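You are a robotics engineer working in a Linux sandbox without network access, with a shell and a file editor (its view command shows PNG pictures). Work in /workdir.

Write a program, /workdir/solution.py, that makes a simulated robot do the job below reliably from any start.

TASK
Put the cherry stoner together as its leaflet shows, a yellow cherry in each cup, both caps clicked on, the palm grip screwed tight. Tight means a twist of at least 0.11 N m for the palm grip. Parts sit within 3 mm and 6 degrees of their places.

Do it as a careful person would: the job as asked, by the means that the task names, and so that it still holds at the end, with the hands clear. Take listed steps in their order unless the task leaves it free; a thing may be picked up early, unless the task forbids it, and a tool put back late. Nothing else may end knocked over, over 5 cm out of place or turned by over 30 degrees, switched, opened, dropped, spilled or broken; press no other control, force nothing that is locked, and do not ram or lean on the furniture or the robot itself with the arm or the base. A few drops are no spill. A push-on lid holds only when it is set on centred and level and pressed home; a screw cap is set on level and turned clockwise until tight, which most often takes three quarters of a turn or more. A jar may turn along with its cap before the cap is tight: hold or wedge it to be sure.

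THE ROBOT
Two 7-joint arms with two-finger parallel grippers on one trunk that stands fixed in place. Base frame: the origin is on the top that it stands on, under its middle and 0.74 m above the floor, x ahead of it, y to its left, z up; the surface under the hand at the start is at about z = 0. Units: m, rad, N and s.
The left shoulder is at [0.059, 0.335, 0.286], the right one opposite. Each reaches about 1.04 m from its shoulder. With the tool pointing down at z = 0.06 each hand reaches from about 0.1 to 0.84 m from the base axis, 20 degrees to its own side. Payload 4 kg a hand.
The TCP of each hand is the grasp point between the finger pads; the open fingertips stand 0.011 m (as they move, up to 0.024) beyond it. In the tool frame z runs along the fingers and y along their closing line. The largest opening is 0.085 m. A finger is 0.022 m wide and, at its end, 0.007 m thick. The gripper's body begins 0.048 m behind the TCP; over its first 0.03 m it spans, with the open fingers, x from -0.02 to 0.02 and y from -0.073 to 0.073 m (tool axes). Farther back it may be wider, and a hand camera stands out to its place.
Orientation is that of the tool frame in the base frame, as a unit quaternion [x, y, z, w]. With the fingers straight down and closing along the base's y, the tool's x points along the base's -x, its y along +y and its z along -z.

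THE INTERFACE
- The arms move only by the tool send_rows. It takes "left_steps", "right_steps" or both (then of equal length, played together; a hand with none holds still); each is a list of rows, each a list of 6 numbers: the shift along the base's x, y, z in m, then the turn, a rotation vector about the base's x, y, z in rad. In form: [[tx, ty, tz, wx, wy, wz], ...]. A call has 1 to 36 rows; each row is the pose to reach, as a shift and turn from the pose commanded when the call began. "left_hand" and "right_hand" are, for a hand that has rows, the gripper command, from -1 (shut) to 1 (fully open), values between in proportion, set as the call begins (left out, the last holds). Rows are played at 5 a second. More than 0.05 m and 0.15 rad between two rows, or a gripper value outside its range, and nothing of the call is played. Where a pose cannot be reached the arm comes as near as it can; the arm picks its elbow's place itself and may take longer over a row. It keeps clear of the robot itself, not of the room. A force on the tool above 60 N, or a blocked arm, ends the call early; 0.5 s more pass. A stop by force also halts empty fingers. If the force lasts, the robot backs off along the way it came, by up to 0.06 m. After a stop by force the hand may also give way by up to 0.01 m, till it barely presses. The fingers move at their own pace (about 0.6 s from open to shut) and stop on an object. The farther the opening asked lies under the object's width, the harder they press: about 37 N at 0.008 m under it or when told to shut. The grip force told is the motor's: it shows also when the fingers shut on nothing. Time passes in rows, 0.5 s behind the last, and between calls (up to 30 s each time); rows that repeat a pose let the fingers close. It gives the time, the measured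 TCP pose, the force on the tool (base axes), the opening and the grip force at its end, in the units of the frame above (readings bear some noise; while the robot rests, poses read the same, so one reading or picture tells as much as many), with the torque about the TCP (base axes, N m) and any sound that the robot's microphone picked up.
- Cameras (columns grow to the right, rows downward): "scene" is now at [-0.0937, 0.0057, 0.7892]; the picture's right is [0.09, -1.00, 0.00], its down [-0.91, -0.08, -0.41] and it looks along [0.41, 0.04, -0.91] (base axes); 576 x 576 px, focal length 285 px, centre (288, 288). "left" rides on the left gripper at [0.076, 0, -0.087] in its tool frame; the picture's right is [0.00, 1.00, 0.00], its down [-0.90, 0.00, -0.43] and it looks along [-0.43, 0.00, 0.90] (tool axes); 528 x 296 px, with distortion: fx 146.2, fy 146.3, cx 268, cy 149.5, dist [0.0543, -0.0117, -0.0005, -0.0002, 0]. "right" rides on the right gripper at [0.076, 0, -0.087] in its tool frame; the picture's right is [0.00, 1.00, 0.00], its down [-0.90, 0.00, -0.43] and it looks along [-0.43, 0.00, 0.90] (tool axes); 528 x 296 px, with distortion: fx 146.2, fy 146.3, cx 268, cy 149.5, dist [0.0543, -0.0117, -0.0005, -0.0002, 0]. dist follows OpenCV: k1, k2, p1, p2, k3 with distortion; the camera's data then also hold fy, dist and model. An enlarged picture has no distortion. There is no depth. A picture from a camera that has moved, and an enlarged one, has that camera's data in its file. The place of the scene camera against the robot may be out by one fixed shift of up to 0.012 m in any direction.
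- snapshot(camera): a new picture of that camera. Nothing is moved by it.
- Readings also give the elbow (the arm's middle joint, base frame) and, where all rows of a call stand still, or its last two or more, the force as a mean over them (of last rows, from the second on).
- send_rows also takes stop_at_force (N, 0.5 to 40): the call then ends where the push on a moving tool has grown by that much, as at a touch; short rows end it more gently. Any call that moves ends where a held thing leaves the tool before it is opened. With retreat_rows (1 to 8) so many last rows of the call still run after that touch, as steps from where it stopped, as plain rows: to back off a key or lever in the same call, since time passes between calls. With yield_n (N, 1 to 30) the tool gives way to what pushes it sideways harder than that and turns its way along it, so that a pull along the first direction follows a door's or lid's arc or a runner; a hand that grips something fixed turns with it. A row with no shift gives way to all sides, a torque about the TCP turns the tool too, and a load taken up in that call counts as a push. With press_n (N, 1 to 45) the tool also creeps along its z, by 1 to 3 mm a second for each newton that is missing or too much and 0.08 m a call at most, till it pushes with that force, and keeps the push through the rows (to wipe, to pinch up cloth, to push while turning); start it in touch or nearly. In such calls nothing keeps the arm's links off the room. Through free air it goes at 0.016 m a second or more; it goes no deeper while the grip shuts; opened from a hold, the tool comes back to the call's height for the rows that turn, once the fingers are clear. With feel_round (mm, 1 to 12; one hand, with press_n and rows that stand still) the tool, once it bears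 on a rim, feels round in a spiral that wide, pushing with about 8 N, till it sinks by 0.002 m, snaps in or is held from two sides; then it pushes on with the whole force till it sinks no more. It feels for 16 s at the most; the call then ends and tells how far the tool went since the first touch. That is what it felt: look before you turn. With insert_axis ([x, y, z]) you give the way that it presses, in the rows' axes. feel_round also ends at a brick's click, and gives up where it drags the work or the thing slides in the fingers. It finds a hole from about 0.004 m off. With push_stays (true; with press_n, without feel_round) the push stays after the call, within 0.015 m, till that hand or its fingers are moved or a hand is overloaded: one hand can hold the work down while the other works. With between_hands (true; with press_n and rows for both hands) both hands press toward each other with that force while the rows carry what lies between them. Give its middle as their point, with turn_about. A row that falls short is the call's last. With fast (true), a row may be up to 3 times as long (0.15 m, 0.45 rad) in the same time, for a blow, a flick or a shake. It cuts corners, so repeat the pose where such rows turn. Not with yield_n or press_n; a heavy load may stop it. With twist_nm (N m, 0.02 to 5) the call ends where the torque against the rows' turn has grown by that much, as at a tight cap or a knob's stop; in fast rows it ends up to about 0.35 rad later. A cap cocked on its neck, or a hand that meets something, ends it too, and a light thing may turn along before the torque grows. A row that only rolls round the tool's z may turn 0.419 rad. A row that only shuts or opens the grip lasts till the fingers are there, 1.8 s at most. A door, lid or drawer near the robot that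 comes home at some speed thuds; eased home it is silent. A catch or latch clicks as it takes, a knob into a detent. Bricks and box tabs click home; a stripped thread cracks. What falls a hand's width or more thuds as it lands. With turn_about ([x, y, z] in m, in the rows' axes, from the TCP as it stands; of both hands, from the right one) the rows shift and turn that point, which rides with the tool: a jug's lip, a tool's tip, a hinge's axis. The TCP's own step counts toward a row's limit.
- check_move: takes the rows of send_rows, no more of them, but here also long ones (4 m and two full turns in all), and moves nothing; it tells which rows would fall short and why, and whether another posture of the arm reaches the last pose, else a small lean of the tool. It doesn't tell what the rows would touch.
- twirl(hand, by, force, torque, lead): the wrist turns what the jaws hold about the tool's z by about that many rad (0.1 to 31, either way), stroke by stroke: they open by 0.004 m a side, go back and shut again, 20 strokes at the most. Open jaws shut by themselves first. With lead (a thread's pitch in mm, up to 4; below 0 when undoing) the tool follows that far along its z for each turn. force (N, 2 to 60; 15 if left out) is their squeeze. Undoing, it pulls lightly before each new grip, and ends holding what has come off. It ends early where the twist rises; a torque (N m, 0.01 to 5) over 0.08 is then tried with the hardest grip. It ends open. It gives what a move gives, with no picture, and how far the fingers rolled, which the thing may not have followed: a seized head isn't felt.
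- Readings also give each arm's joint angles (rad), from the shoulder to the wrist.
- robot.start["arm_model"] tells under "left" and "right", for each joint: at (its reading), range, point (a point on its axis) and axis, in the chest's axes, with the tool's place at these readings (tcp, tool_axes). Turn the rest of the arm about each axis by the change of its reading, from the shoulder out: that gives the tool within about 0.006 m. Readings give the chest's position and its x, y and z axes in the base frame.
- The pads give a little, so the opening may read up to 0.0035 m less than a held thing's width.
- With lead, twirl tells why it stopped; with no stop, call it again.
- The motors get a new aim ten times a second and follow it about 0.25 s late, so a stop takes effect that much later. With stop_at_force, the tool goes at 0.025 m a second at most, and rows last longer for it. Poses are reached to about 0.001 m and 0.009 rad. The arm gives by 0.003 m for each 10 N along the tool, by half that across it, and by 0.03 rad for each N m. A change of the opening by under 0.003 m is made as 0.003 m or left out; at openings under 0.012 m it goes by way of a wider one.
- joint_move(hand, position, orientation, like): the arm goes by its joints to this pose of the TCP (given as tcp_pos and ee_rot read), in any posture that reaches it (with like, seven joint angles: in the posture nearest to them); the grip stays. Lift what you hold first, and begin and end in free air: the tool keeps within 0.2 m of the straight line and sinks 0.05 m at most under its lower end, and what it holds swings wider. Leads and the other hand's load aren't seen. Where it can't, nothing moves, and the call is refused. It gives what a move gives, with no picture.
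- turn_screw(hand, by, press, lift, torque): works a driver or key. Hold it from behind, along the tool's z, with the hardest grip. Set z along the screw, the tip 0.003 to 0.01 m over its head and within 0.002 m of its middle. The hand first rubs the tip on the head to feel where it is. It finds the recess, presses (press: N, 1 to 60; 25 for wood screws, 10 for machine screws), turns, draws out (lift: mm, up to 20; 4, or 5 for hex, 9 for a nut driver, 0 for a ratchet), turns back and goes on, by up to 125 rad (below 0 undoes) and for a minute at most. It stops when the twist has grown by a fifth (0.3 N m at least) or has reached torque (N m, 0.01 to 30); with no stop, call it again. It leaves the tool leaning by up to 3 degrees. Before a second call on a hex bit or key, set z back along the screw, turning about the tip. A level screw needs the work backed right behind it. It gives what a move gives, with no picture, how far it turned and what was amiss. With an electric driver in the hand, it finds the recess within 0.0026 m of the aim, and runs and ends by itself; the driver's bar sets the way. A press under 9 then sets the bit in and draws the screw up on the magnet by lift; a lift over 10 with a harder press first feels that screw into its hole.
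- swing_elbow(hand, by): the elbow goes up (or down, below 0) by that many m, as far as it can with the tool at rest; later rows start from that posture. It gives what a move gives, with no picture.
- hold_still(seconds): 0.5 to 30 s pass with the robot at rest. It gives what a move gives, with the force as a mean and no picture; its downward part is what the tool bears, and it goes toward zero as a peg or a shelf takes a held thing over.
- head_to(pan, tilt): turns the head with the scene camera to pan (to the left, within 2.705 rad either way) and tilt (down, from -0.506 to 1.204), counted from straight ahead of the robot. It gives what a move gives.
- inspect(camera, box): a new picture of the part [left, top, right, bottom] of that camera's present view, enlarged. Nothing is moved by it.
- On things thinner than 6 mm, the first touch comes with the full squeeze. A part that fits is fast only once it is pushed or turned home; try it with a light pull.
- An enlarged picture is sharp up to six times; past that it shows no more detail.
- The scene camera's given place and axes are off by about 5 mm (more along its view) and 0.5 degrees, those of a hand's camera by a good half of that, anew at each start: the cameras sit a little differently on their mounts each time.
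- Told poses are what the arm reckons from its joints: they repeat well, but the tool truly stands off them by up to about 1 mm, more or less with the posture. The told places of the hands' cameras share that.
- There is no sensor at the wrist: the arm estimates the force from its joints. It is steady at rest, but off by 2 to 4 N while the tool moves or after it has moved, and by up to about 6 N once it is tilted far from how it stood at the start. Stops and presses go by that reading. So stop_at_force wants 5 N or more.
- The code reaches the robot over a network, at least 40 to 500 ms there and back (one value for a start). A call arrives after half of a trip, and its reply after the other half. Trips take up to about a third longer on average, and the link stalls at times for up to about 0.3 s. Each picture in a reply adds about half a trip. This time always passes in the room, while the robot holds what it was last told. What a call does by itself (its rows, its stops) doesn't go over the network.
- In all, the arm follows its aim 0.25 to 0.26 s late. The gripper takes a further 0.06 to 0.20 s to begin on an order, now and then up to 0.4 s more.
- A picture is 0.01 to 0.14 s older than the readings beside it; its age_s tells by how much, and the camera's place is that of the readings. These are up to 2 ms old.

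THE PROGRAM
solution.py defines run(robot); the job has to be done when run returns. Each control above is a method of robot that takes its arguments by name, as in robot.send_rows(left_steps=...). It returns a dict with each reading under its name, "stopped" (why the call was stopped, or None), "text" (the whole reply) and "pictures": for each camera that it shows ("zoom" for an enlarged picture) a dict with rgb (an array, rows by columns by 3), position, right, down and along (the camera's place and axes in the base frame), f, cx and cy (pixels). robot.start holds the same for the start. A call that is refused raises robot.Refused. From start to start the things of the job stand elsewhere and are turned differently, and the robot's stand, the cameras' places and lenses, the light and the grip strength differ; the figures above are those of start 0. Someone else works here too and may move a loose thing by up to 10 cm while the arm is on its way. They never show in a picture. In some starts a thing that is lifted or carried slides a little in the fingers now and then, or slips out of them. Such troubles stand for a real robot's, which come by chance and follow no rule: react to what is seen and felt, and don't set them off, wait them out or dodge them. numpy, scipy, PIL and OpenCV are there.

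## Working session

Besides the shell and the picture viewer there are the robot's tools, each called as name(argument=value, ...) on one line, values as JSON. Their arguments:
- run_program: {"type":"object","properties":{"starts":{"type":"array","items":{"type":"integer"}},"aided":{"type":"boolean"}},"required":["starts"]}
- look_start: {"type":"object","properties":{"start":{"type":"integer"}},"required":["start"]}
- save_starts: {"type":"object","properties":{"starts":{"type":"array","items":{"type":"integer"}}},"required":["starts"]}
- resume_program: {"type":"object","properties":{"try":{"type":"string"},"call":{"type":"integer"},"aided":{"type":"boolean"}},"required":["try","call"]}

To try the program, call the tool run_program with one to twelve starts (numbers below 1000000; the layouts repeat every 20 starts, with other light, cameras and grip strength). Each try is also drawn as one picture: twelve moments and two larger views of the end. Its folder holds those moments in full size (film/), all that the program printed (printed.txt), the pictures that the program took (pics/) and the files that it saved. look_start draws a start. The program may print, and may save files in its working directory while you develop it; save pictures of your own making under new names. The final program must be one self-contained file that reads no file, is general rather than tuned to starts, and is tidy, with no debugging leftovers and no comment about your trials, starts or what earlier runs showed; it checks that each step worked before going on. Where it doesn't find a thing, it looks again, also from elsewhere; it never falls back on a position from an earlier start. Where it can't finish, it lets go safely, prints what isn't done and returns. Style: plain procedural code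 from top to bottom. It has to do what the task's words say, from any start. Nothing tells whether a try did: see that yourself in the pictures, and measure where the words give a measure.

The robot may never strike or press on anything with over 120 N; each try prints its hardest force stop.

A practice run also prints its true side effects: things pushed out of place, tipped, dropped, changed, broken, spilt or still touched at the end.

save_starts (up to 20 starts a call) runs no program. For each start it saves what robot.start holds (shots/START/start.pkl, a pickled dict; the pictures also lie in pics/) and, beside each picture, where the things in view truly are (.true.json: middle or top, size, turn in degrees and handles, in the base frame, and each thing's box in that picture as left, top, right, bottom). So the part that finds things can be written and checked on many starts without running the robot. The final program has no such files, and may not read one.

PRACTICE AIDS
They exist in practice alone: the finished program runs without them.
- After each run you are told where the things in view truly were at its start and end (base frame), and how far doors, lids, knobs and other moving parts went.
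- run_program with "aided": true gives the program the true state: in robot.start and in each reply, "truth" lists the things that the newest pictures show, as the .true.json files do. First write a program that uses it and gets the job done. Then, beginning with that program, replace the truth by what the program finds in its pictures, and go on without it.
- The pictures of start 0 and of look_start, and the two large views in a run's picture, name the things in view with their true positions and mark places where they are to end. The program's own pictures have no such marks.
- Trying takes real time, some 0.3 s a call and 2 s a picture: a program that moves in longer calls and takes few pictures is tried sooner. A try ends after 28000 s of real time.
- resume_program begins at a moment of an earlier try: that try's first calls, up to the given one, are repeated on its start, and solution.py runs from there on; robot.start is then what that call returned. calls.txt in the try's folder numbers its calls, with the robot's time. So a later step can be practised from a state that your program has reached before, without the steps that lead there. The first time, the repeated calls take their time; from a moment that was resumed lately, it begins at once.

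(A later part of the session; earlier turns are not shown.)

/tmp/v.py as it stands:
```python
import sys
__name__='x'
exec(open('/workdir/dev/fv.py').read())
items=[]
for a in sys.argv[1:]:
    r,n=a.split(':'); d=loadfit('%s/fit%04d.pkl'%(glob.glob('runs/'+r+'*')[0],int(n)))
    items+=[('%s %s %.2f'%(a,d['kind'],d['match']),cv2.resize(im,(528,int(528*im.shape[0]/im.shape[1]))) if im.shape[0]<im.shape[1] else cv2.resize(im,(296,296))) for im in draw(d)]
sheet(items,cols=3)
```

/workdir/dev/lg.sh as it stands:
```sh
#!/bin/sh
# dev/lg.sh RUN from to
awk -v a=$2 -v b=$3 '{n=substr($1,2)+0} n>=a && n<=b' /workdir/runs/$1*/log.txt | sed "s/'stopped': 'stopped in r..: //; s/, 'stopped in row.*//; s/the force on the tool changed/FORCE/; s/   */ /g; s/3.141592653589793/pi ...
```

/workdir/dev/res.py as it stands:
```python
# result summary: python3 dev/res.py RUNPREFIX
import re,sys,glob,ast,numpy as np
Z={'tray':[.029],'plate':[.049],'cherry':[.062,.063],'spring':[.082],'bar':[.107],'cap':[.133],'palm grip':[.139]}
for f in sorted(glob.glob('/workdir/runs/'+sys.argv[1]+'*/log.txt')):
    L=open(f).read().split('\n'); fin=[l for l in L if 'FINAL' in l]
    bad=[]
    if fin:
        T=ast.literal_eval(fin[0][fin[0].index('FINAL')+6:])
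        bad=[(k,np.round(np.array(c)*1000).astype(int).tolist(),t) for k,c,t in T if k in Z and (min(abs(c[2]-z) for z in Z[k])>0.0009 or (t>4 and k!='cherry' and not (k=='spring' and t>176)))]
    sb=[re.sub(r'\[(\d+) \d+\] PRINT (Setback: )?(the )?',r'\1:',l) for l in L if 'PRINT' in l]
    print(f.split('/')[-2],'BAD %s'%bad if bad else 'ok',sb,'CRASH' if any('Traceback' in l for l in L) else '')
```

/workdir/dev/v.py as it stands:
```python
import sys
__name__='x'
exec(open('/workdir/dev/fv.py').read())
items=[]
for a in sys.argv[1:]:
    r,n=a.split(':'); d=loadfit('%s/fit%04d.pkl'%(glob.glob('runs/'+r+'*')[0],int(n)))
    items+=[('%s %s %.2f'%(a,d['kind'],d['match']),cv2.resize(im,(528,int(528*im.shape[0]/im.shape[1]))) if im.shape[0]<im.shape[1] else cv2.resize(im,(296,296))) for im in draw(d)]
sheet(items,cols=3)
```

run_program(starts=[1014,1015,1016,1017,1018,1019,1020,1021,1022,1023,1024,1025], aided=true)

```text
start 1014: the program ran to its end; ended at 949 s after 485 calls; force stops 0; side effects: none; picture: runs/038_start1014/film.png
truly, at the start (base frame, m): stone tray middle [0.508, 0.287, 0.012], turned -35.0 degrees; cup plate middle [0.251, -0.058, 0.005], turned -87.0 degrees; yellow cherry middle [0.141, 0.026, 0.012], turned -63.0 degrees; yellow cherry middle [0.447, 0.163, 0.012], turned -138.0 degrees; yellow cherry middle [0.284, -0.021, 0.012], turned -94.0 degrees; yellow cherry middle [0.224, 0.202, 0.012], turned 137.0 degrees; yellow cherry middle [0.236, 0.349, 0.012], turned 49.0 degrees; yellow cherry middle [0.35, 0.389, 0.012], turned 176.0 degrees; return spring middle [0.265, -0.157, 0.038], turned 15.0 degrees; return spring middle [0.18, -0.186, 0.028], turned 112.0 degrees; punch bar middle [0.473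, -0.02, 0.037], turned -90.0 degrees; post cap middle [0.523, -0.047, 0.01], turned -177.0 degrees; post cap middle [0.426, -0.074, 0.01], turned 97.0 degrees; palm grip middle [0.233, -0.269, 0.017], turned 179.0 degrees; cherry stoner leaflet middle [0.647, -0.02, 0.133], turned -90.0 degrees; punch bar holder middle [0.473, -0.02, 0.023], turned -90.0 degrees
truly, at the end (base frame, m): stone tray middle [0.358, -0.02, 0.029], turned -90.0 degrees; cup plate middle [0.358, -0.019, 0.049], turned -90.0 degrees; yellow cherry middle [0.358, -0.035, 0.063], turned 11.0 degrees; yellow cherry middle [0.358, -0.099, 0.063], turned -125.0 degrees; yellow cherry middle [0.358, -0.067, 0.063], turned 147.0 degrees; yellow cherry middle [0.358, -0.003, 0.063], turned 3.0 degrees; yellow cherry middle [0.358, 0.061, 0.063], turned 34.0 degrees; yellow cherry middle [0.358, 0.029, 0.063], turned -125.0 degrees; return spring middle [0.358, -0.136, 0.082], turned -30.0 degrees; return spring middle [0.358, 0.096, 0.082], turned -69.0 degrees; punch bar middle [0.357, -0.02, 0.107], turned -90.0 degrees; post cap middle [0.358, -0.136, 0.133], turned 4.0 degrees; post cap middle [0.358, 0.096, 0.133], turned -160.0 degrees; palm grip middle [0.357, -0.02, 0.139], turned 1.0 degrees; blue chive pot middle [0.438, -0.535, 0.057], turned -90.0 degrees; yellow thyme pot middle [0.298, -0.53, 0.044], turned -90.0 degrees
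Setback: the cap is not in its seat.

start 1015: the program ran to its end; ended at 735 s after 370 calls; force stops 0; side effects: none; picture: runs/038_start1015/film.png
truly, at the start (base frame, m): stone tray middle [0.435, 0.322, 0.012], turned 90.0 degrees; cup plate middle [0.214, -0.065, 0.005], turned -88.0 degrees; yellow cherry middle [0.206, -0.075, 0.022], turned 72.0 degrees; yellow cherry middle [0.177, 0.167, 0.012], turned 39.0 degrees; yellow cherry middle [0.355, 0.362, 0.012], turned -45.0 degrees; yellow cherry middle [0.124, 0.117, 0.012], turned -80.0 degrees; yellow cherry middle [0.103, 0.059, 0.012], turned -57.0 degrees; yellow cherry middle [0.194, 0.104, 0.012], turned -131.0 degrees; return spring middle [0.143, -0.16, 0.028], turned 134.0 degrees; return spring middle [0.423, -0.166, 0.04], turned -82.0 degrees; punch bar middle [0.442, 0.047, 0.037], turned -95.0 degrees; post cap middle [0.272, -0.145, 0.01], turned 44.0 degrees; post cap middle [0.453, -0.113, 0.01], turned -106.0 degrees; palm grip middle [0.131, -0.07, 0.017], turned -3.0 degrees; cherry stoner leaflet middle [0.601, 0.019, 0.133], turned -90.0 degrees; punch bar holder middle [0.442, 0.047, 0.023], turned -95.0 degrees
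truly, at the end (base frame, m): stone tray middle [0.307, 0.029, 0.029], turned 90.0 degrees; cup plate middle [0.308, 0.03, 0.049], turned -90.0 degrees; yellow cherry middle [0.307, -0.05, 0.063], turned -78.0 degrees; yellow cherry middle [0.308, 0.078, 0.063], turned -108.0 degrees; yellow cherry middle [0.308, 0.11, 0.063], turned 18.0 degrees; yellow cherry middle [0.308, 0.046, 0.063], turned 161.0 degrees; yellow cherry middle [0.308, -0.018, 0.063], turned -162.0 degrees; yellow cherry middle [0.308, 0.014, 0.063], turned 81.0 degrees; return spring middle [0.308, 0.146, 0.082], turned -45.0 degrees; return spring middle [0.307, -0.087, 0.082], turned 99.0 degrees; punch bar middle [0.308, 0.029, 0.107], turned -90.0 degrees; post cap middle [0.308, 0.146, 0.133], turned 179.0 degrees; post cap middle [0.308, -0.086, 0.133], turned -46.0 degrees; palm grip middle [0.308, 0.029, 0.139], turned 178.0 degrees; blue chive pot middle [0.388, -0.485, 0.057], turned -90.0 degrees; herb planter leaflet middle [0.597, -0.71, 0.133], turned -90.0 degrees

start 1016: the program ran to its end; ended at 878 s after 403 calls; force stops 0; side effects: none; picture: runs/038_start1016/film.png
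truly, at the start (base frame, m): stone tray middle [0.462, 0.257, 0.012], turned -86.0 degrees; cup plate middle [0.224, -0.081, 0.005], turned -113.0 degrees; yellow cherry middle [0.141, 0.201, 0.012], turned -83.0 degrees; yellow cherry middle [0.311, 0.354, 0.012], turned 102.0 degrees; yellow cherry middle [0.505, 0.125, 0.012], turned -161.0 degrees; yellow cherry middle [0.225, 0.129, 0.012], turned -92.0 degrees; yellow cherry middle [0.218, 0.226, 0.012], turned 160.0 degrees; yellow cherry middle [0.552, 0.242, 0.012], turned 43.0 degrees; return spring middle [0.489, -0.325, 0.028], turned 169.0 degrees; return spring middle [0.386, -0.238, 0.028], turned -170.0 degrees; punch bar middle [0.165, -0.047, 0.017], turned 90.0 degrees; post cap middle [0.308, -0.25, 0.01], turned -99.0 degrees; post cap middle [0.432, -0.356, 0.01], turned -81.0 degrees; palm grip middle [0.177, -0.343, 0.017], turned -16.0 degrees; cherry holder middle [0.318, 0.24, 0.007], turned -90.0 degrees; stoner base middle [0.358, -0.02, 0.068], turned -90.0 degrees
truly, at the end (base frame, m): stone tray middle [0.357, -0.021, 0.029], turned -90.0 degrees; cup plate middle [0.357, -0.021, 0.049], turned -90.0 degrees; yellow cherry middle [0.357, -0.005, 0.063], turned 173.0 degrees; yellow cherry middle [0.357, 0.059, 0.063], turned 160.0 degrees; yellow cherry middle [0.357, -0.069, 0.063], turned -87.0 degrees; yellow cherry middle [0.357, -0.037, 0.063], turned 163.0 degrees; yellow cherry middle [0.357, 0.027, 0.063], turned 25.0 degrees; yellow cherry middle [0.357, -0.101, 0.063], turned -140.0 degrees; return spring middle [0.357, -0.136, 0.082], turned -102.0 degrees; return spring middle [0.357, 0.095, 0.082], turned 10.0 degrees; punch bar middle [0.358, -0.021, 0.107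], turned 90.0 degrees; post cap middle [0.358, 0.096, 0.133], turned -145.0 degrees; post cap middle [0.358, -0.136, 0.133], turned -170.0 degrees; palm grip middle [0.358, -0.021, 0.139], turned -43.0 degrees; blue chive pot middle [0.438, -0.535, 0.057], turned -90.0 degrees; orange basil pot middle [0.388, -0.445, 0.046], turned -90.0 degrees

start 1017: the program ran to its end; ended at 735 s after 391 calls; force stops 0; side effects: none; picture: runs/038_start1017/film.png
truly, at the start (base frame, m): stone tray middle [0.493, 0.277, 0.012], turned -86.0 degrees; cup plate middle [0.261, -0.096, 0.005], turned -90.0 degrees; yellow cherry middle [0.406, 0.218, 0.012], turned -9.0 degrees; yellow cherry middle [0.375, 0.344, 0.012], turned -162.0 degrees; yellow cherry middle [0.275, -0.101, 0.022], turned 104.0 degrees; yellow cherry middle [0.189, 0.353, 0.012], turned -47.0 degrees; yellow cherry middle [0.222, 0.155, 0.012], turned 174.0 degrees; yellow cherry middle [0.195, -0.054, 0.012], turned 137.0 degrees; return spring middle [0.518, -0.16, 0.028], turned 35.0 degrees; return spring middle [0.201, -0.294, 0.028], turned -116.0 degrees; punch bar middle [0.458, 0.015, 0.037], turned -81.0 degrees; post cap middle [0.268, -0.382, 0.01], turned 45.0 degrees; post cap middle [0.475, -0.145, 0.01], turned -180.0 degrees; palm grip middle [0.196, -0.139, 0.017], turned -30.0 degrees; cherry stoner leaflet middle [0.646, -0.048, 0.133], turned -91.0 degrees; stoner base middle [0.358, -0.02, 0.068], turned -90.0 degrees
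truly, at the end (base frame, m): stone tray middle [0.358, -0.02, 0.029], turned -90.0 degrees; cup plate middle [0.358, -0.021, 0.049], turned -90.0 degrees; yellow cherry middle [0.358, -0.069, 0.063], turned -52.0 degrees; yellow cherry middle [0.358, 0.027, 0.063], turned 95.0 degrees; yellow cherry middle [0.358, -0.101, 0.063], turned -18.0 degrees; yellow cherry middle [0.358, 0.059, 0.063], turned 72.0 degrees; yellow cherry middle [0.358, -0.005, 0.063], turned 72.0 degrees; yellow cherry middle [0.358, -0.037, 0.063], turned -74.0 degrees; return spring middle [0.358, -0.137, 0.082], turned -114.0 degrees; return spring middle [0.358, 0.097, 0.082], turned -75.0 degrees; punch bar middle [0.358, -0.02, 0.107], turned -90.0 degrees; post cap middle [0.358, -0.136, 0.133], turned 18.0 degrees; post cap middle [0.358, 0.096, 0.133], turned 91.0 degrees; palm grip middle [0.358, -0.02, 0.139], turned 151.0 degrees; blue chive pot middle [0.438, -0.535, 0.057], turned -90.0 degrees; yellow thyme pot middle [0.298, -0.53, 0.044], turned -90.0 degrees

start 1018: the program ran to its end; ended at 1034 s after 505 calls; force stops 0; side effects: none; picture: runs/038_start1018/film.png
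truly, at the start (base frame, m): stone tray middle [0.348, 0.245, 0.012], turned -90.0 degrees; cup plate middle [0.171, -0.102, 0.005], turned -92.0 degrees; yellow cherry middle [0.457, 0.232, 0.012], turned -103.0 degrees; yellow cherry middle [0.273, 0.138, 0.012], turned 3.0 degrees; yellow cherry middle [0.172, -0.011, 0.022], turned 38.0 degrees; yellow cherry middle [0.136, 0.108, 0.012], turned 147.0 degrees; yellow cherry middle [0.418, 0.151, 0.012], turned 179.0 degrees; yellow cherry middle [0.53, 0.266, 0.012], turned 83.0 degrees; return spring middle [0.18, -0.091, 0.038], turned -177.0 degrees; return spring middle [0.329, -0.14, 0.028], turned -70.0 degrees; punch bar middle [0.095, -0.114, 0.012], turned 87.0 degrees; post cap middle [0.394, -0.17, 0.01], turned 27.0 degrees; post cap middle [0.346, -0.181, 0.01], turned -30.0 degrees; palm grip middle [0.411, -0.396, 0.017], turned -129.0 degrees; cherry stoner leaflet middle [0.547, -0.02, 0.133], turned -90.0 degrees; punch bar holder middle [0.373, -0.02, 0.023], turned -90.0 degrees
truly, at the end (base frame, m): stone tray middle [0.258, -0.02, 0.029], turned -90.0 degrees; cup plate middle [0.258, -0.02, 0.049], turned -90.0 degrees; yellow cherry middle [0.258, -0.068, 0.063], turned -72.0 degrees; yellow cherry middle [0.258, 0.06, 0.063], turned -5.0 degrees; yellow cherry middle [0.258, -0.004, 0.063], turned 98.0 degrees; yellow cherry middle [0.258, 0.028, 0.063], turned 43.0 degrees; yellow cherry middle [0.257, -0.1, 0.063], turned -92.0 degrees; yellow cherry middle [0.258, -0.036, 0.063], turned -67.0 degrees; return spring middle [0.259, -0.137, 0.082], turned -163.0 degrees; return spring middle [0.258, 0.096, 0.082], turned -100.0 degrees; punch bar middle [0.259, -0.021, 0.107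], turned 90.0 degrees; post cap middle [0.258, -0.136, 0.133], turned -62.0 degrees; post cap middle [0.258, 0.096, 0.133], turned -134.0 degrees; palm grip middle [0.259, -0.021, 0.139], turned -39.0 degrees; blue chive pot middle [0.338, -0.535, 0.057], turned -90.0 degrees; herb planter leaflet middle [0.547, -0.76, 0.133], turned -90.0 degrees
Setback: the spring has slipped.

start 1019: the program ran to its end; ended at 896 s after 444 calls; force stops 0; side effects: none; picture: runs/038_start1019/film.png
truly, at the start (base frame, m): stone tray middle [0.454, 0.341, 0.012], turned -89.0 degrees; cup plate middle [0.226, 0.013, 0.005], turned -106.0 degrees; yellow cherry middle [0.216, 0.354, 0.012], turned -28.0 degrees; yellow cherry middle [0.218, 0.235, 0.012], turned -3.0 degrees; yellow cherry middle [0.318, 0.452, 0.012], turned -56.0 degrees; yellow cherry middle [0.264, 0.222, 0.012], turned 86.0 degrees; yellow cherry middle [0.609, 0.329, 0.012], turned 138.0 degrees; yellow cherry middle [0.515, 0.258, 0.012], turned 150.0 degrees; return spring middle [0.333, -0.25, 0.028], turned 135.0 degrees; return spring middle [0.521, -0.132, 0.028], turned -133.0 degrees; punch bar middle [0.246, 0.04, 0.022], turned -72.0 degrees; post cap middle [0.567, -0.271, 0.01], turned -41.0 degrees; post cap middle [0.493, -0.243, 0.01], turned 109.0 degrees; palm grip middle [0.127, -0.075, 0.017], turned -99.0 degrees; spring holder middle [0.428, -0.17, 0.016], turned -90.0 degrees; cherry stoner leaflet middle [0.648, 0.058, 0.133], turned -91.0 degrees
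truly, at the end (base frame, m): stone tray middle [0.358, 0.08, 0.029], turned -90.0 degrees; cup plate middle [0.358, 0.08, 0.049], turned -90.0 degrees; yellow cherry middle [0.358, 0.16, 0.063], turned -135.0 degrees; yellow cherry middle [0.358, 0.096, 0.063], turned -108.0 degrees; yellow cherry middle [0.358, 0.128, 0.063], turned -8.0 degrees; yellow cherry middle [0.358, 0.064, 0.063], turned -51.0 degrees; yellow cherry middle [0.358, 0.032, 0.063], turned -28.0 degrees; yellow cherry middle [0.358, 0.0, 0.063], turned -122.0 degrees; return spring middle [0.358, 0.196, 0.082], turned -45.0 degrees; return spring middle [0.358, -0.037, 0.082], turned 76.0 degrees; punch bar middle [0.358, 0.08, 0.107], turned 90.0 degrees; post cap middle [0.358, -0.036, 0.133], turned 49.0 degrees; post cap middle [0.358, 0.196, 0.133], turned -159.0 degrees; palm grip middle [0.358, 0.08, 0.139], turned 82.0 degrees; planter tank middle [0.433, -0.66, 0.034], turned -90.0 degrees; herb planter leaflet middle [0.647, -0.66, 0.133], turned -90.0 degrees
Setback: there is no room for the bar.

start 1020: the program ran to its end; ended at 920 s after 402 calls; force stops 0; side effects: none; picture: runs/038_start1020/film.png
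truly, at the start (base frame, m): stone tray middle [0.463, 0.285, 0.012], turned -103.0 degrees; cup plate middle [0.253, -0.02, 0.005], turned -90.0 degrees; yellow cherry middle [0.288, -0.007, 0.012], turned -93.0 degrees; yellow cherry middle [0.383, 0.297, 0.012], turned -138.0 degrees; yellow cherry middle [0.27, -0.059, 0.022], turned 40.0 degrees; yellow cherry middle [0.122, 0.23, 0.012], turned 119.0 degrees; yellow cherry middle [0.271, -0.134, 0.022], turned 75.0 degrees; yellow cherry middle [0.17, 0.094, 0.012], turned -156.0 degrees; return spring middle [0.283, -0.334, 0.028], turned -68.0 degrees; return spring middle [0.271, -0.173, 0.028], turned -133.0 degrees; punch bar middle [0.486, -0.016, 0.037], turned 84.0 degrees; post cap middle [0.48, -0.298, 0.01], turned 25.0 degrees; palm grip middle [0.149, -0.148, 0.017], turned 62.0 degrees; spring holder middle [0.428, -0.27, 0.016], turned -90.0 degrees; cherry stoner leaflet middle [0.643, -0.03, 0.133], turned -88.0 degrees; stoner base middle [0.358, -0.02, 0.068], turned -90.0 degrees
truly, at the end (base frame, m): stone tray middle [0.357, -0.021, 0.029], turned -90.0 degrees; cup plate middle [0.357, -0.02, 0.049], turned -90.0 degrees; yellow cherry middle [0.357, -0.036, 0.063], turned 162.0 degrees; yellow cherry middle [0.357, 0.06, 0.063], turned 135.0 degrees; yellow cherry middle [0.357, -0.1, 0.063], turned -17.0 degrees; yellow cherry middle [0.357, 0.028, 0.063], turned -122.0 degrees; yellow cherry middle [0.357, -0.068, 0.063], turned 120.0 degrees; yellow cherry middle [0.357, -0.004, 0.063], turned 101.0 degrees; return spring middle [0.357, 0.096, 0.082], turned 36.0 degrees; return spring middle [0.357, -0.136, 0.082], turned -178.0 degrees; punch bar middle [0.358, -0.02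, 0.107], turned 90.0 degrees; post cap middle [0.358, 0.096, 0.133], turned -131.0 degrees; post cap middle [0.358, -0.136, 0.133], turned 23.0 degrees; palm grip middle [0.358, -0.02, 0.139], turned -117.0 degrees; blue chive pot middle [0.438, -0.535, 0.057], turned -90.0 degrees; orange basil pot middle [0.388, -0.445, 0.046], turned -90.0 degrees

start 1021: the program ran to its end; ended at 941 s after 491 calls; force stops 0; side effects: none; picture: runs/038_start1021/film.png
truly, at the start (base frame, m): stone tray middle [0.398, 0.295, 0.012], turned -90.0 degrees; cup plate middle [0.19, 0.068, 0.005], turned 78.0 degrees; yellow cherry middle [0.492, 0.27, 0.012], turned -115.0 degrees; yellow cherry middle [0.039, 0.165, 0.012], turned 116.0 degrees; yellow cherry middle [0.134, 0.28, 0.012], turned 179.0 degrees; yellow cherry middle [0.183, 0.329, 0.012], turned -35.0 degrees; yellow cherry middle [0.343, 0.263, 0.012], turned 173.0 degrees; yellow cherry middle [0.201, 0.077, 0.022], turned -120.0 degrees; return spring middle [0.163, -0.099, 0.007], turned -12.0 degrees; return spring middle [0.333, -0.316, 0.028], turned 171.0 degrees; punch bar middle [0.415, 0.011, 0.037], turned -82.0 degrees; post cap middle [0.159, -0.309, 0.01], turned 141.0 degrees; palm grip middle [0.212, -0.134, 0.017], turned -164.0 degrees; cherry stoner leaflet middle [0.578, -0.005, 0.133], turned -89.0 degrees; spring holder middle [0.378, -0.22, 0.016], turned -90.0 degrees; punch bar holder middle [0.415, 0.011, 0.023], turned -82.0 degrees
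truly, at the end (base frame, m): stone tray middle [0.308, 0.03, 0.029], turned -90.0 degrees; cup plate middle [0.308, 0.03, 0.049], turned 90.0 degrees; yellow cherry middle [0.308, -0.05, 0.063], turned -72.0 degrees; yellow cherry middle [0.308, 0.014, 0.063], turned -35.0 degrees; yellow cherry middle [0.308, 0.11, 0.063], turned -59.0 degrees; yellow cherry middle [0.308, 0.078, 0.063], turned 67.0 degrees; yellow cherry middle [0.308, 0.046, 0.063], turned 68.0 degrees; yellow cherry middle [0.308, -0.018, 0.063], turned 135.0 degrees; return spring middle [0.308, -0.087, 0.082], turned -1.0 degrees; return spring middle [0.308, 0.146, 0.082], turned -107.0 degrees; punch bar middle [0.308, 0.03, 0.107], turned -90.0 degrees; post cap middle [0.308, -0.086, 0.133], turned -114.0 degrees; post cap middle [0.308, 0.146, 0.133], turned 98.0 degrees; palm grip middle [0.308, 0.03, 0.139], turned 64.0 degrees; blue chive pot middle [0.388, -0.485, 0.057], turned -90.0 degrees; herb planter leaflet middle [0.597, -0.71, 0.133], turned -90.0 degrees
Setback: the spring has slipped.

start 1022: the program ran to its end; ended at 826 s after 456 calls; force stops 0; side effects: none; picture: runs/038_start1022/film.png
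truly, at the start (base frame, m): stone tray middle [0.463, 0.221, 0.012], turned -93.0 degrees; cup plate middle [0.277, -0.003, 0.005], turned -90.0 degrees; yellow cherry middle [0.122, 0.093, 0.012], turned -136.0 degrees; yellow cherry middle [0.394, 0.353, 0.012], turned -117.0 degrees; yellow cherry middle [0.137, 0.268, 0.012], turned 23.0 degrees; yellow cherry middle [0.405, 0.306, 0.012], turned -92.0 degrees; yellow cherry middle [0.398, 0.263, 0.012], turned -104.0 degrees; yellow cherry middle [0.159, -0.095, 0.012], turned -54.0 degrees; return spring middle [0.243, -0.21, 0.028], turned -106.0 degrees; return spring middle [0.333, -0.359, 0.028], turned -39.0 degrees; punch bar middle [0.453, -0.066, 0.037], turned -90.0 degrees; post cap middle [0.13, -0.17, 0.01], turned 103.0 degrees; post cap middle [0.505, 0.033, 0.01], turned -129.0 degrees; palm grip middle [0.322, -0.207, 0.017], turned 84.0 degrees; punch bar holder middle [0.453, -0.066, 0.023], turned -90.0 degrees; cherry stoner leaflet middle [0.647, -0.02, 0.133], turned -90.0 degrees
truly, at the end (base frame, m): stone tray middle [0.357, -0.021, 0.029], turned -90.0 degrees; cup plate middle [0.357, -0.02, 0.049], turned -90.0 degrees; yellow cherry middle [0.357, -0.036, 0.063], turned 119.0 degrees; yellow cherry middle [0.357, -0.068, 0.063], turned 167.0 degrees; yellow cherry middle [0.357, 0.028, 0.063], turned 158.0 degrees; yellow cherry middle [0.357, -0.1, 0.063], turned -138.0 degrees; yellow cherry middle [0.357, 0.06, 0.063], turned 177.0 degrees; yellow cherry middle [0.357, -0.004, 0.063], turned 50.0 degrees; return spring middle [0.357, -0.136, 0.082], turned -153.0 degrees; return spring middle [0.358, 0.096, 0.082], turned 51.0 degrees; punch bar middle [0.358, -0.019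, 0.107], turned -90.0 degrees; post cap middle [0.358, 0.096, 0.133], turned -76.0 degrees; post cap middle [0.357, -0.136, 0.133], turned 51.0 degrees; palm grip middle [0.358, -0.019, 0.139], turned -123.0 degrees; blue chive pot middle [0.438, -0.535, 0.057], turned -90.0 degrees; orange basil pot middle [0.388, -0.445, 0.046], turned -90.0 degrees
Setback: no cherry can be found.

start 1023: the program ran to its end; ended at 707 s after 365 calls; force stops 0; side effects: none; picture: runs/038_start1023/film.png
truly, at the start (base frame, m): stone tray middle [0.478, 0.284, 0.012], turned 111.0 degrees; cup plate middle [0.253, -0.02, 0.005], turned -90.0 degrees; yellow cherry middle [0.222, 0.325, 0.012], turned 141.0 degrees; yellow cherry middle [0.301, -0.006, 0.012], turned 91.0 degrees; yellow cherry middle [0.17, 0.024, 0.012], turned -164.0 degrees; yellow cherry middle [0.17, 0.114, 0.012], turned -120.0 degrees; yellow cherry middle [0.067, 0.064, 0.012], turned 3.0 degrees; yellow cherry middle [0.264, 0.081, 0.022], turned 68.0 degrees; return spring middle [0.213, -0.004, 0.028], turned 80.0 degrees; return spring middle [0.372, -0.275, 0.028], turned 10.0 degrees; punch bar middle [0.507, -0.05, 0.037], turned -92.0 degrees; post cap middle [0.505, -0.271, 0.01], turned -160.0 degrees; post cap middle [0.216, -0.227, 0.01], turned 54.0 degrees; palm grip middle [0.11, -0.207, 0.017], turned -68.0 degrees; spring holder middle [0.428, -0.27, 0.016], turned -90.0 degrees; cherry holder middle [0.318, 0.24, 0.007], turned -90.0 degrees
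truly, at the end (base frame, m): stone tray middle [0.357, -0.02, 0.029], turned 90.0 degrees; cup plate middle [0.358, -0.02, 0.049], turned -90.0 degrees; yellow cherry middle [0.358, -0.004, 0.063], turned -159.0 degrees; yellow cherry middle [0.358, 0.06, 0.063], turned -179.0 degrees; yellow cherry middle [0.358, -0.068, 0.063], turned -74.0 degrees; yellow cherry middle [0.358, -0.036, 0.063], turned 117.0 degrees; yellow cherry middle [0.358, 0.028, 0.063], turned 30.0 degrees; yellow cherry middle [0.358, -0.1, 0.063], turned 173.0 degrees; return spring middle [0.358, -0.136, 0.082], turned 80.0 degrees; return spring middle [0.358, 0.096, 0.082], turned 11.0 degrees; punch bar middle [0.358, -0.019, 0.107], turned -90.0 degrees; post cap middle [0.358, -0.136, 0.133], turned -69.0 degrees; post cap middle [0.358, 0.096, 0.133], turned -125.0 degrees; palm grip middle [0.358, -0.019, 0.139], turned -110.0 degrees; blue chive pot middle [0.438, -0.535, 0.057], turned -90.0 degrees; orange basil pot middle [0.388, -0.445, 0.046], turned -90.0 degrees

start 1024: the program ran to its end; ended at 989 s after 443 calls; force stops 0; side effects: none; picture: runs/038_start1024/film.png
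truly, at the start (base frame, m): stone tray middle [0.448, 0.245, 0.012], turned -90.0 degrees; cup plate middle [0.242, -0.026, 0.005], turned -90.0 degrees; yellow cherry middle [0.594, 0.227, 0.012], turned -143.0 degrees; yellow cherry middle [0.346, 0.383, 0.012], turned -139.0 degrees; yellow cherry middle [0.158, 0.126, 0.012], turned -48.0 degrees; yellow cherry middle [0.506, 0.139, 0.012], turned 41.0 degrees; yellow cherry middle [0.155, 0.357, 0.012], turned -159.0 degrees; yellow cherry middle [0.389, 0.313, 0.012], turned -50.0 degrees; return spring middle [0.495, -0.166, 0.028], turned 120.0 degrees; return spring middle [0.284, -0.308, 0.028], turned -42.0 degrees; punch bar middle [0.132, 0.083, 0.012], turned 104.0 degrees; post cap middle [0.186, -0.182, 0.01], turned -114.0 degrees; post cap middle [0.177, -0.118, 0.01], turned -174.0 degrees; palm grip middle [0.583, -0.362, 0.017], turned 114.0 degrees; punch bar holder middle [0.473, -0.02, 0.023], turned -90.0 degrees; cherry stoner leaflet middle [0.644, -0.029, 0.133], turned -91.0 degrees
truly, at the end (base frame, m): stone tray middle [0.358, -0.02, 0.029], turned -90.0 degrees; cup plate middle [0.358, -0.021, 0.049], turned -90.0 degrees; yellow cherry middle [0.357, -0.069, 0.063], turned 51.0 degrees; yellow cherry middle [0.358, -0.005, 0.063], turned -79.0 degrees; yellow cherry middle [0.358, 0.059, 0.063], turned -143.0 degrees; yellow cherry middle [0.357, -0.101, 0.063], turned 132.0 degrees; yellow cherry middle [0.358, 0.027, 0.063], turned 118.0 degrees; yellow cherry middle [0.357, -0.037, 0.063], turned -140.0 degrees; return spring middle [0.357, -0.136, 0.082], turned -166.0 degrees; return spring middle [0.357, 0.096, 0.082], turned -42.0 degrees; punch bar middle [0.357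, -0.021, 0.107], turned 90.0 degrees; post cap middle [0.358, 0.096, 0.133], turned 68.0 degrees; post cap middle [0.358, -0.136, 0.133], turned 170.0 degrees; palm grip middle [0.357, -0.021, 0.139], turned -155.0 degrees; blue chive pot middle [0.438, -0.535, 0.057], turned -90.0 degrees; yellow thyme pot middle [0.298, -0.53, 0.044], turned -90.0 degrees
Setback: the tray has slipped.

start 1025: the program ran to its end; ended at 971 s after 439 calls; force stops 0; side effects: none; picture: runs/038_start1025/film.png
truly, at the start (base frame, m): stone tray middle [0.496, 0.321, 0.012], turned 3.0 degrees; cup plate middle [0.261, -0.017, 0.005], turned -92.0 degrees; yellow cherry middle [0.398, 0.251, 0.012], turned 95.0 degrees; yellow cherry middle [0.2, -0.004, 0.012], turned -74.0 degrees; yellow cherry middle [0.188, 0.059, 0.012], turned 18.0 degrees; yellow cherry middle [0.259, -0.065, 0.019], turned -73.0 degrees; yellow cherry middle [0.191, -0.098, 0.012], turned 60.0 degrees; yellow cherry middle [0.214, 0.159, 0.012], turned -13.0 degrees; return spring middle [0.161, -0.189, 0.028], turned 155.0 degrees; return spring middle [0.165, -0.276, 0.028], turned 138.0 degrees; punch bar middle [0.448, 0.058, 0.037], turned -93.0 degrees; post cap middle [0.512, -0.379, 0.01], turned 101.0 degrees; post cap middle [0.287, -0.342, 0.01], turned 50.0 degrees; palm grip middle [0.313, -0.254, 0.017], turned -118.0 degrees; cherry stoner leaflet middle [0.6, -0.008, 0.133], turned -90.0 degrees; spring holder middle [0.428, -0.27, 0.016], turned -90.0 degrees
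truly, at the end (base frame, m): stone tray middle [0.358, -0.02, 0.029], turned -90.0 degrees; cup plate middle [0.357, -0.021, 0.049], turned -90.0 degrees; yellow cherry middle [0.357, -0.069, 0.063], turned 36.0 degrees; yellow cherry middle [0.357, -0.037, 0.063], turned 72.0 degrees; yellow cherry middle [0.357, -0.005, 0.063], turned -85.0 degrees; yellow cherry middle [0.357, -0.101, 0.063], turned 48.0 degrees; yellow cherry middle [0.357, 0.027, 0.063], turned 164.0 degrees; yellow cherry middle [0.357, 0.059, 0.063], turned -116.0 degrees; return spring middle [0.357, -0.136, 0.082], turned -25.0 degrees; return spring middle [0.357, 0.096, 0.082], turned 93.0 degrees; punch bar middle [0.357, -0.02, 0.107], turned -90.0 degrees; post cap middle [0.358, -0.136, 0.133], turned -165.0 degrees; post cap middle [0.358, 0.096, 0.133], turned 155.0 degrees; palm grip middle [0.357, -0.02, 0.139], turned 65.0 degrees; blue chive pot middle [0.438, -0.535, 0.057], turned -90.0 degrees; orange basil pot middle [0.388, -0.445, 0.046], turned -90.0 degrees
Setback: the plate has slipped.
```

```bash
cd /workdir && python3 dev/res.py 038 && grep -l "hardest press" runs/038*/log.txt; grep "PRINT" -B14 -A3 runs/038_start1014/log.txt | cut -c1-200; grep -E "stock|PRINT" runs/038_start1022/log.txt | cut -c1-900;  grep "PRINT" -B12 -A8 runs/038_start1019/log.txt | cut -c1-200
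```

```text
038_start1014 ok ['349:cap is not in its seat.'] 
038_start1015 ok [] 
038_start1016 ok [] 
038_start1017 ok [] 
038_start1018 ok ['295:spring has slipped.'] 
038_start1019 ok ['88:there is no room for the bar.'] 
038_start1020 ok [] 
038_start1021 ok ['244:spring has slipped.'] 
038_start1022 ok ['234:no cherry can be found.'] 
038_start1023 ok [] 
038_start1024 ok ['61:tray has slipped.'] 
038_start1025 ok ['106:plate has slipped.'] 
[333 549]   grip cap match 0.37 moved [4.5, -1.3, 0.1] turned [-0.0, -0.0, -0.0] (1 pics to #175)
[334 553]    rows right 2 stop=15 -> [439.3, -77.8, 98.4] gap 17.5 F [0.0, -0.1, -0.6]  
[335 558]    rows right 21  -> [358.4, 95.9, 202.8] gap 17.5 F [0.4, -0.1, -0.8]  
[337 558]   load  cap match 0.36 moved [0.1, -0.1, 2.4] turned [-0.0, -0.0, 0.0] (2 pics to #177) 
[339 558]   confirm base match 0.95 moved [0.4, 0.0, -0.0] turned [-0.0, -0.0, 0.0] (2 pics to #179)
[340 560]    rows right 2 stop=8.0 -> [358.3, 96.1, 173.8] gap 17.5 F [0.1, -0.1, -0.1]  
[342 560]   load SLID cap match 0.36 moved [-0.0, 0.0, -12.7] turned [0.0, -0.0, -0.0] (2 pics to #181) 
[343 562]    rows right 1 stop=8.0 -> [358.6, 95.5, 187.2] gap 17.5 F [-0.3, 0.8, 0.1]  
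[343 562]   feel to [358.6, 95.7, 168.1]
[344 565]    rows right 13 stop=6.0 -> [358.9, 96.0, 168.5] gap 17.5 F [-0.1, 0.5, -0.8]  
[345 567]    rows right 1 stop=20 -> [361.0, 97.5, 162.6] gap 17.5 F [2.1, -1.3, 9.8]  
[346 568]    rows right 1 hand=-0.36 -> [360.6, 97.3, 162.7] gap 27.4 F [0.3, -0.7, -0.5]  {'heard': 'thud'}
[347 572]    rows right 2 stop=8.0 -> [345.7, 87.5, 223.7] gap 27.4 F [0.0, -0.5, -0.2]  
[349 572]   in_place False cap match 0.04 moved [-1.3, -1.6, 0.5] turned [0.0, -0.0, 0.0] (2 pics to #183)
[349 572] PRINT Setback: the cap is not in its seat.
[350 578]    rows right 24 hand=1.0 -> [444.5, -599.6, 329.5] gap 85.1 F [0.6, -0.6, -0.7] sw -0.16 
[351 579]    rows left 2 hand=1.0 -> [445.2, 600.0, 330.0] gap 84.7 F [0.7, 0.0, -1.0] sw -0.33 
[351 579]    rows right 2 hand=1.0 -> [444.6, -599.5, 329.6] gap 85.1 F [0.7, -0.7, -0.6] sw -0.16 
[48 32] stock missing ['cherry'] mounted 0 30.9s clutter 111 wall 0.746 [('base', [356, -21, 0], 1.73), ('tray', [462, 221, 0], 1.66), ('plate', [276, -3, 0], 1.76), ('leaflet', [556, -19, 0], 1.19), ('bar', [452, -66, 9], 1.88), ('cherry holder', [318, 239, 0], 1.26), ('spring holder', [426, -271, 0], 1.23), ('hidden bar holder', [452, -66, 0], 0.0), ('palm grip', [321, -207, 0], 1.5), ('cap', [504, 32, 0], 1.72), ('cap', [129, -171, 0], 1.7), ('cherry', [136, 268, 0], 1.69), ('cherry', [120, 93, 0], 1.59), ('cherry', [394, 353, 0], 1.55), ('cherry', [404, 306, 0], 1.22), ('cherry', [158, -95, 0], 1.05), ('spring', [242, -210, 0], 1.36), ('spring', [331, -360, 0], 1.26)]
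[86 86] stock missing ['cherry'] mounted 0 45.8s clutter 139 wall 0.746 [('base', [356, -21, 0], 1.73), ('tray', [462, 221, 0], 1.71), ('plate', [276, -3, 0], 1.77), ('leaflet', [556, -19, 0], 1.18), ('bar', [452, -66, 9], 1.88), ('cherry holder', [318, 239, 0], 1.29), ('spring holder', [426, -271, 0], 1.27), ('hidden bar holder', [452, -66, 0], 0.0), ('palm grip', [321, -207, 0], 1.56), ('cap', [504, 32, 0], 1.79), ('cap', [129, -171, 0], 1.75), ('cherry', [136, 267, 0], 1.69), ('cherry', [120, 93, 0], 1.6), ('cherry', [394, 353, 0], 1.56), ('cherry', [404, 306, 0], 1.21), ('cherry', [158, -95, 0], 1.15), ('spring', [242, -210, 0], 1.38), ('spring', [332, -360, 0], 1.27)]
[234 380] PRINT Setback: no cherry can be found.
[284 417] stock missing [] mounted 7 23.2s clutter 110 wall 0.746 [('base', [356, -21, 0], 1.73), ('leaflet', [556, -20, 0], 1.19), ('bar', [452, -66, 9], 1.88), ('cherry holder', [317, 239, 0], 1.39), ('spring holder', [426, -271, 0], 1.24), ('hidden bar holder', [452, -66, 0], 0.0), ('palm grip', [321, -207, 0], 1.49), ('cap', [129, -171, 0], 1.72), ('cap', [504, 32, 0], 1.69), ('cherry', [397, 263, 0], 0.98), ('spring', [241, -210, 0], 1.37), ('spring', [332, -360, 0], 1.22)]
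[76 110] WORK plate [0.0, 0.0, 44.0]
[76 110]  plan bar left cost 0.49 (32, 0, 3.141592653589793) gap 30.0 from [270.8, 48.9, 22.0] to [472.0, 52.3, 29.0]
[77 114]    rows left 7 hand=-0.29 -> [245.9, 7.5, 109.0] gap 30.0 F [2.8, 0.0, 0.4]  
[79 114]   confirm bar match 0.82 moved [1.5, 0.4, 2.1] turned [0.0, 0.0, -0.1] (2 pics to #58)
[80 118]    rows left 3 stop=8.0 -> [247.7, 8.0, 38.1] gap 30.0 F [1.7, 0.2, 0.2]  
[82 118]   confirm bar match 0.74 moved [-0.0, -0.3, 2.6] turned [-0.0, -0.0, -0.1] (2 pics to #60)
[83 120]    rows left 1 hand=-1.0 -> [247.8, 7.8, 38.6] gap 11.8 F [1.4, 0.1, 0.5]  
[84 123]    rows left 2 stop=15 -> [247.8, 8.0, 108.5] gap 11.8 F [2.8, -1.1, -2.4]  
[85 126]    rows left 10  -> [472.2, 52.5, 189.5] gap 11.8 F [0.6, 0.3, -3.5]  
[86 131]    rows left 2 stop=8.0 -> [471.6, 52.4, 98.8] gap 11.8 F [0.9, 0.4, -1.1]  
[87 133]    rows left 2 stop=8.0 -> [472.0, 51.9, 68.7] gap 11.8 F [1.0, -0.3, -2.2]  {'stopped': 'stopped in r..: the force on the tool changed ', 'stopped in row 2 (left hand)': 'the force on the to
[88 135]    rows left 1 stop=8.0 -> [472.2, 52.4, 99.0] gap 11.8 F [1.4, 0.4, -3.3]  
[88 135] PRINT Setback: there is no room for the bar.
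[89 138]    rows left 10  -> [465.2, 318.4, 99.7] gap 11.8 F [2.1, -0.4, -1.3]  
[90 139]    rows left 1 stop=8.0 -> [465.2, 318.3, 98.4] gap 11.8 F [1.3, -0.7, -1.2]  
[91 142]    rows left 2 stop=8.0 -> [465.2, 317.4, 37.1] gap 11.8 F [2.1, -0.5, -2.4]  
[91 142]   feel to [465.5, 317.7, 28.1]
[92 144]    rows left 7 stop=6.0 -> [465.4, 318.0, 28.7] gap 11.8 F [0.5, -0.9, 0.1]  
[93 145]    rows left 1 hand=-0.51 -> [465.4, 318.2, 27.6] gap 21.5 F [0.4, -0.6, 0.5]  
[94 149]    rows left 2 stop=8.0 -> [464.8, 317.9, 98.1] gap 21.5 F [1.7, 0.8, -0.5]  
[95 152]    rows left 2 stop=8.0 -> [465.1, 317.4, 148.3] gap 21.5 F [1.2, 0.0, -0.2]  
```

```bash
cd /workdir && sh dev/lg.sh 038_start1014 325 334 200; python3 dev/v.py 038_start1014:331 038_start1014:333 038_start1014:337 038_start1014:342 038_start1014:349; grep stock runs/038_start1019/log.txt | cut -c1-700
```

```text
[325 529] rows right 1 hand=-0.36 -> [358.7, -136.0, 149.8] gap 27.4 F [-1.7, 0.9, 0.2] 
[326 532] rows right 2 stop=8.0 -> [356.6, -135.9, 212.6] gap 27.4 F [0.3, -0.4, -0.2] 
[326 532] WORK cap [116.0, 0.0, 123.0]
[326 532] plan cap right cost 1.32 (0, 12, 0) gap 36.0 from [426.2, -74.0, 0.0] to [354.5, 93.6, 152.5]
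[327 542] rows right 25 hand=-0.15 -> [444.0, -79.2, 129.6] gap 36.1 F [-0.8, -0.4, -0.3] 
[328 544] rows right 1 stop=8.0 -> [443.2, -78.9, 98.4] gap 36.1 F [0.1, -0.4, -1.0] 
[329 544] confirm cap match 0.61 moved [0.8, 0.0, -0.1] turned [0, 0, 0.0] (1 pics to #173)
[330 548] rows right 3 stop=8.0 -> [430.8, -75.0, 29.5] gap 36.1 F [-0.1, -1.8, -0.5] 
[331 548] confirm cap match 0.49 moved [-1.2, 0.3, -0.2] turned [0, 0.0, 0] (1 pics to #174)
[332 549] rows right 1 hand=-1.0 -> [430.8, -75.1, 29.8] gap 17.5 F [-0.1, -1.6, -0.2] 
[333 549] grip cap match 0.37 moved [4.5, -1.3, 0.1] turned [0, 0, 0] (1 pics to #175)
[334 553] rows right 2 stop=15 -> [439.3, -77.8, 98.4] gap 17.5 F [0.0, -0.1, -0.6] 
[48 40] stock missing [] mounted 0 36.6s clutter 76 wall 0.748 [('base', [357, 80, 0], 1.73), ('tray', [455, 342, 0], 1.64), ('plate', [224, 13, 0], 1.38), ('leaflet', [558, 58, 0], 1.12), ('bar', [270, 48, 22], 1.15), ('cherry holder', [318, 341, 0], 1.24), ('spring holder', [426, -170, 0], 1.05), ('palm grip', [125, -73, 0], 1.4), ('cap', [565, -272, 0], 1.81), ('cap', [491, -244, 0], 1.79), ('cherry', [515, 258, 0], 1.73), ('cherry', [318, 454, 0], 1.64), ('cherry', [263, 223, 0], 1.63), ('cherry', [610, 330, 0], 1.59), ('cherry', [215, 355, 0], 1.46), ('cherry', [216, 236, 0], 1.43), ('spring', [331, -250, 0], 1.39), ('spring', [519, -133, 0], 1.35)]
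[144 189] stock missing [] mounted 1 31.7s clutter 82 wall 0.748 [('base', [356, 79, 0], 1.73), ('plate', [225, 13, 0], 1.77), ('leaflet', [558, 57, 0], 1.12), ('bar', [513, 314, 12], 1.54), ('cherry holder', [318, 341, 0], 1.33), ('spring holder', [426, -170, 0], 1.12), ('palm grip', [125, -73, 0], 1.43), ('cap', [565, -272, 0], 1.82), ('cap', [491, -244, 0], 1.79), ('cherry', [515, 258, 0], 1.68), ('cherry', [318, 454, 0], 1.64), ('cherry', [263, 223, 0], 1.63), ('cherry', [610, 330, 0], 1.57), ('cherry', [215, 355, 0], 1.46), ('cherry', [217, 236, 0], 1.44), ('spring', [331, -250, 0], 1.4), ('spring', [519, -133, 0], 1.36)]
```

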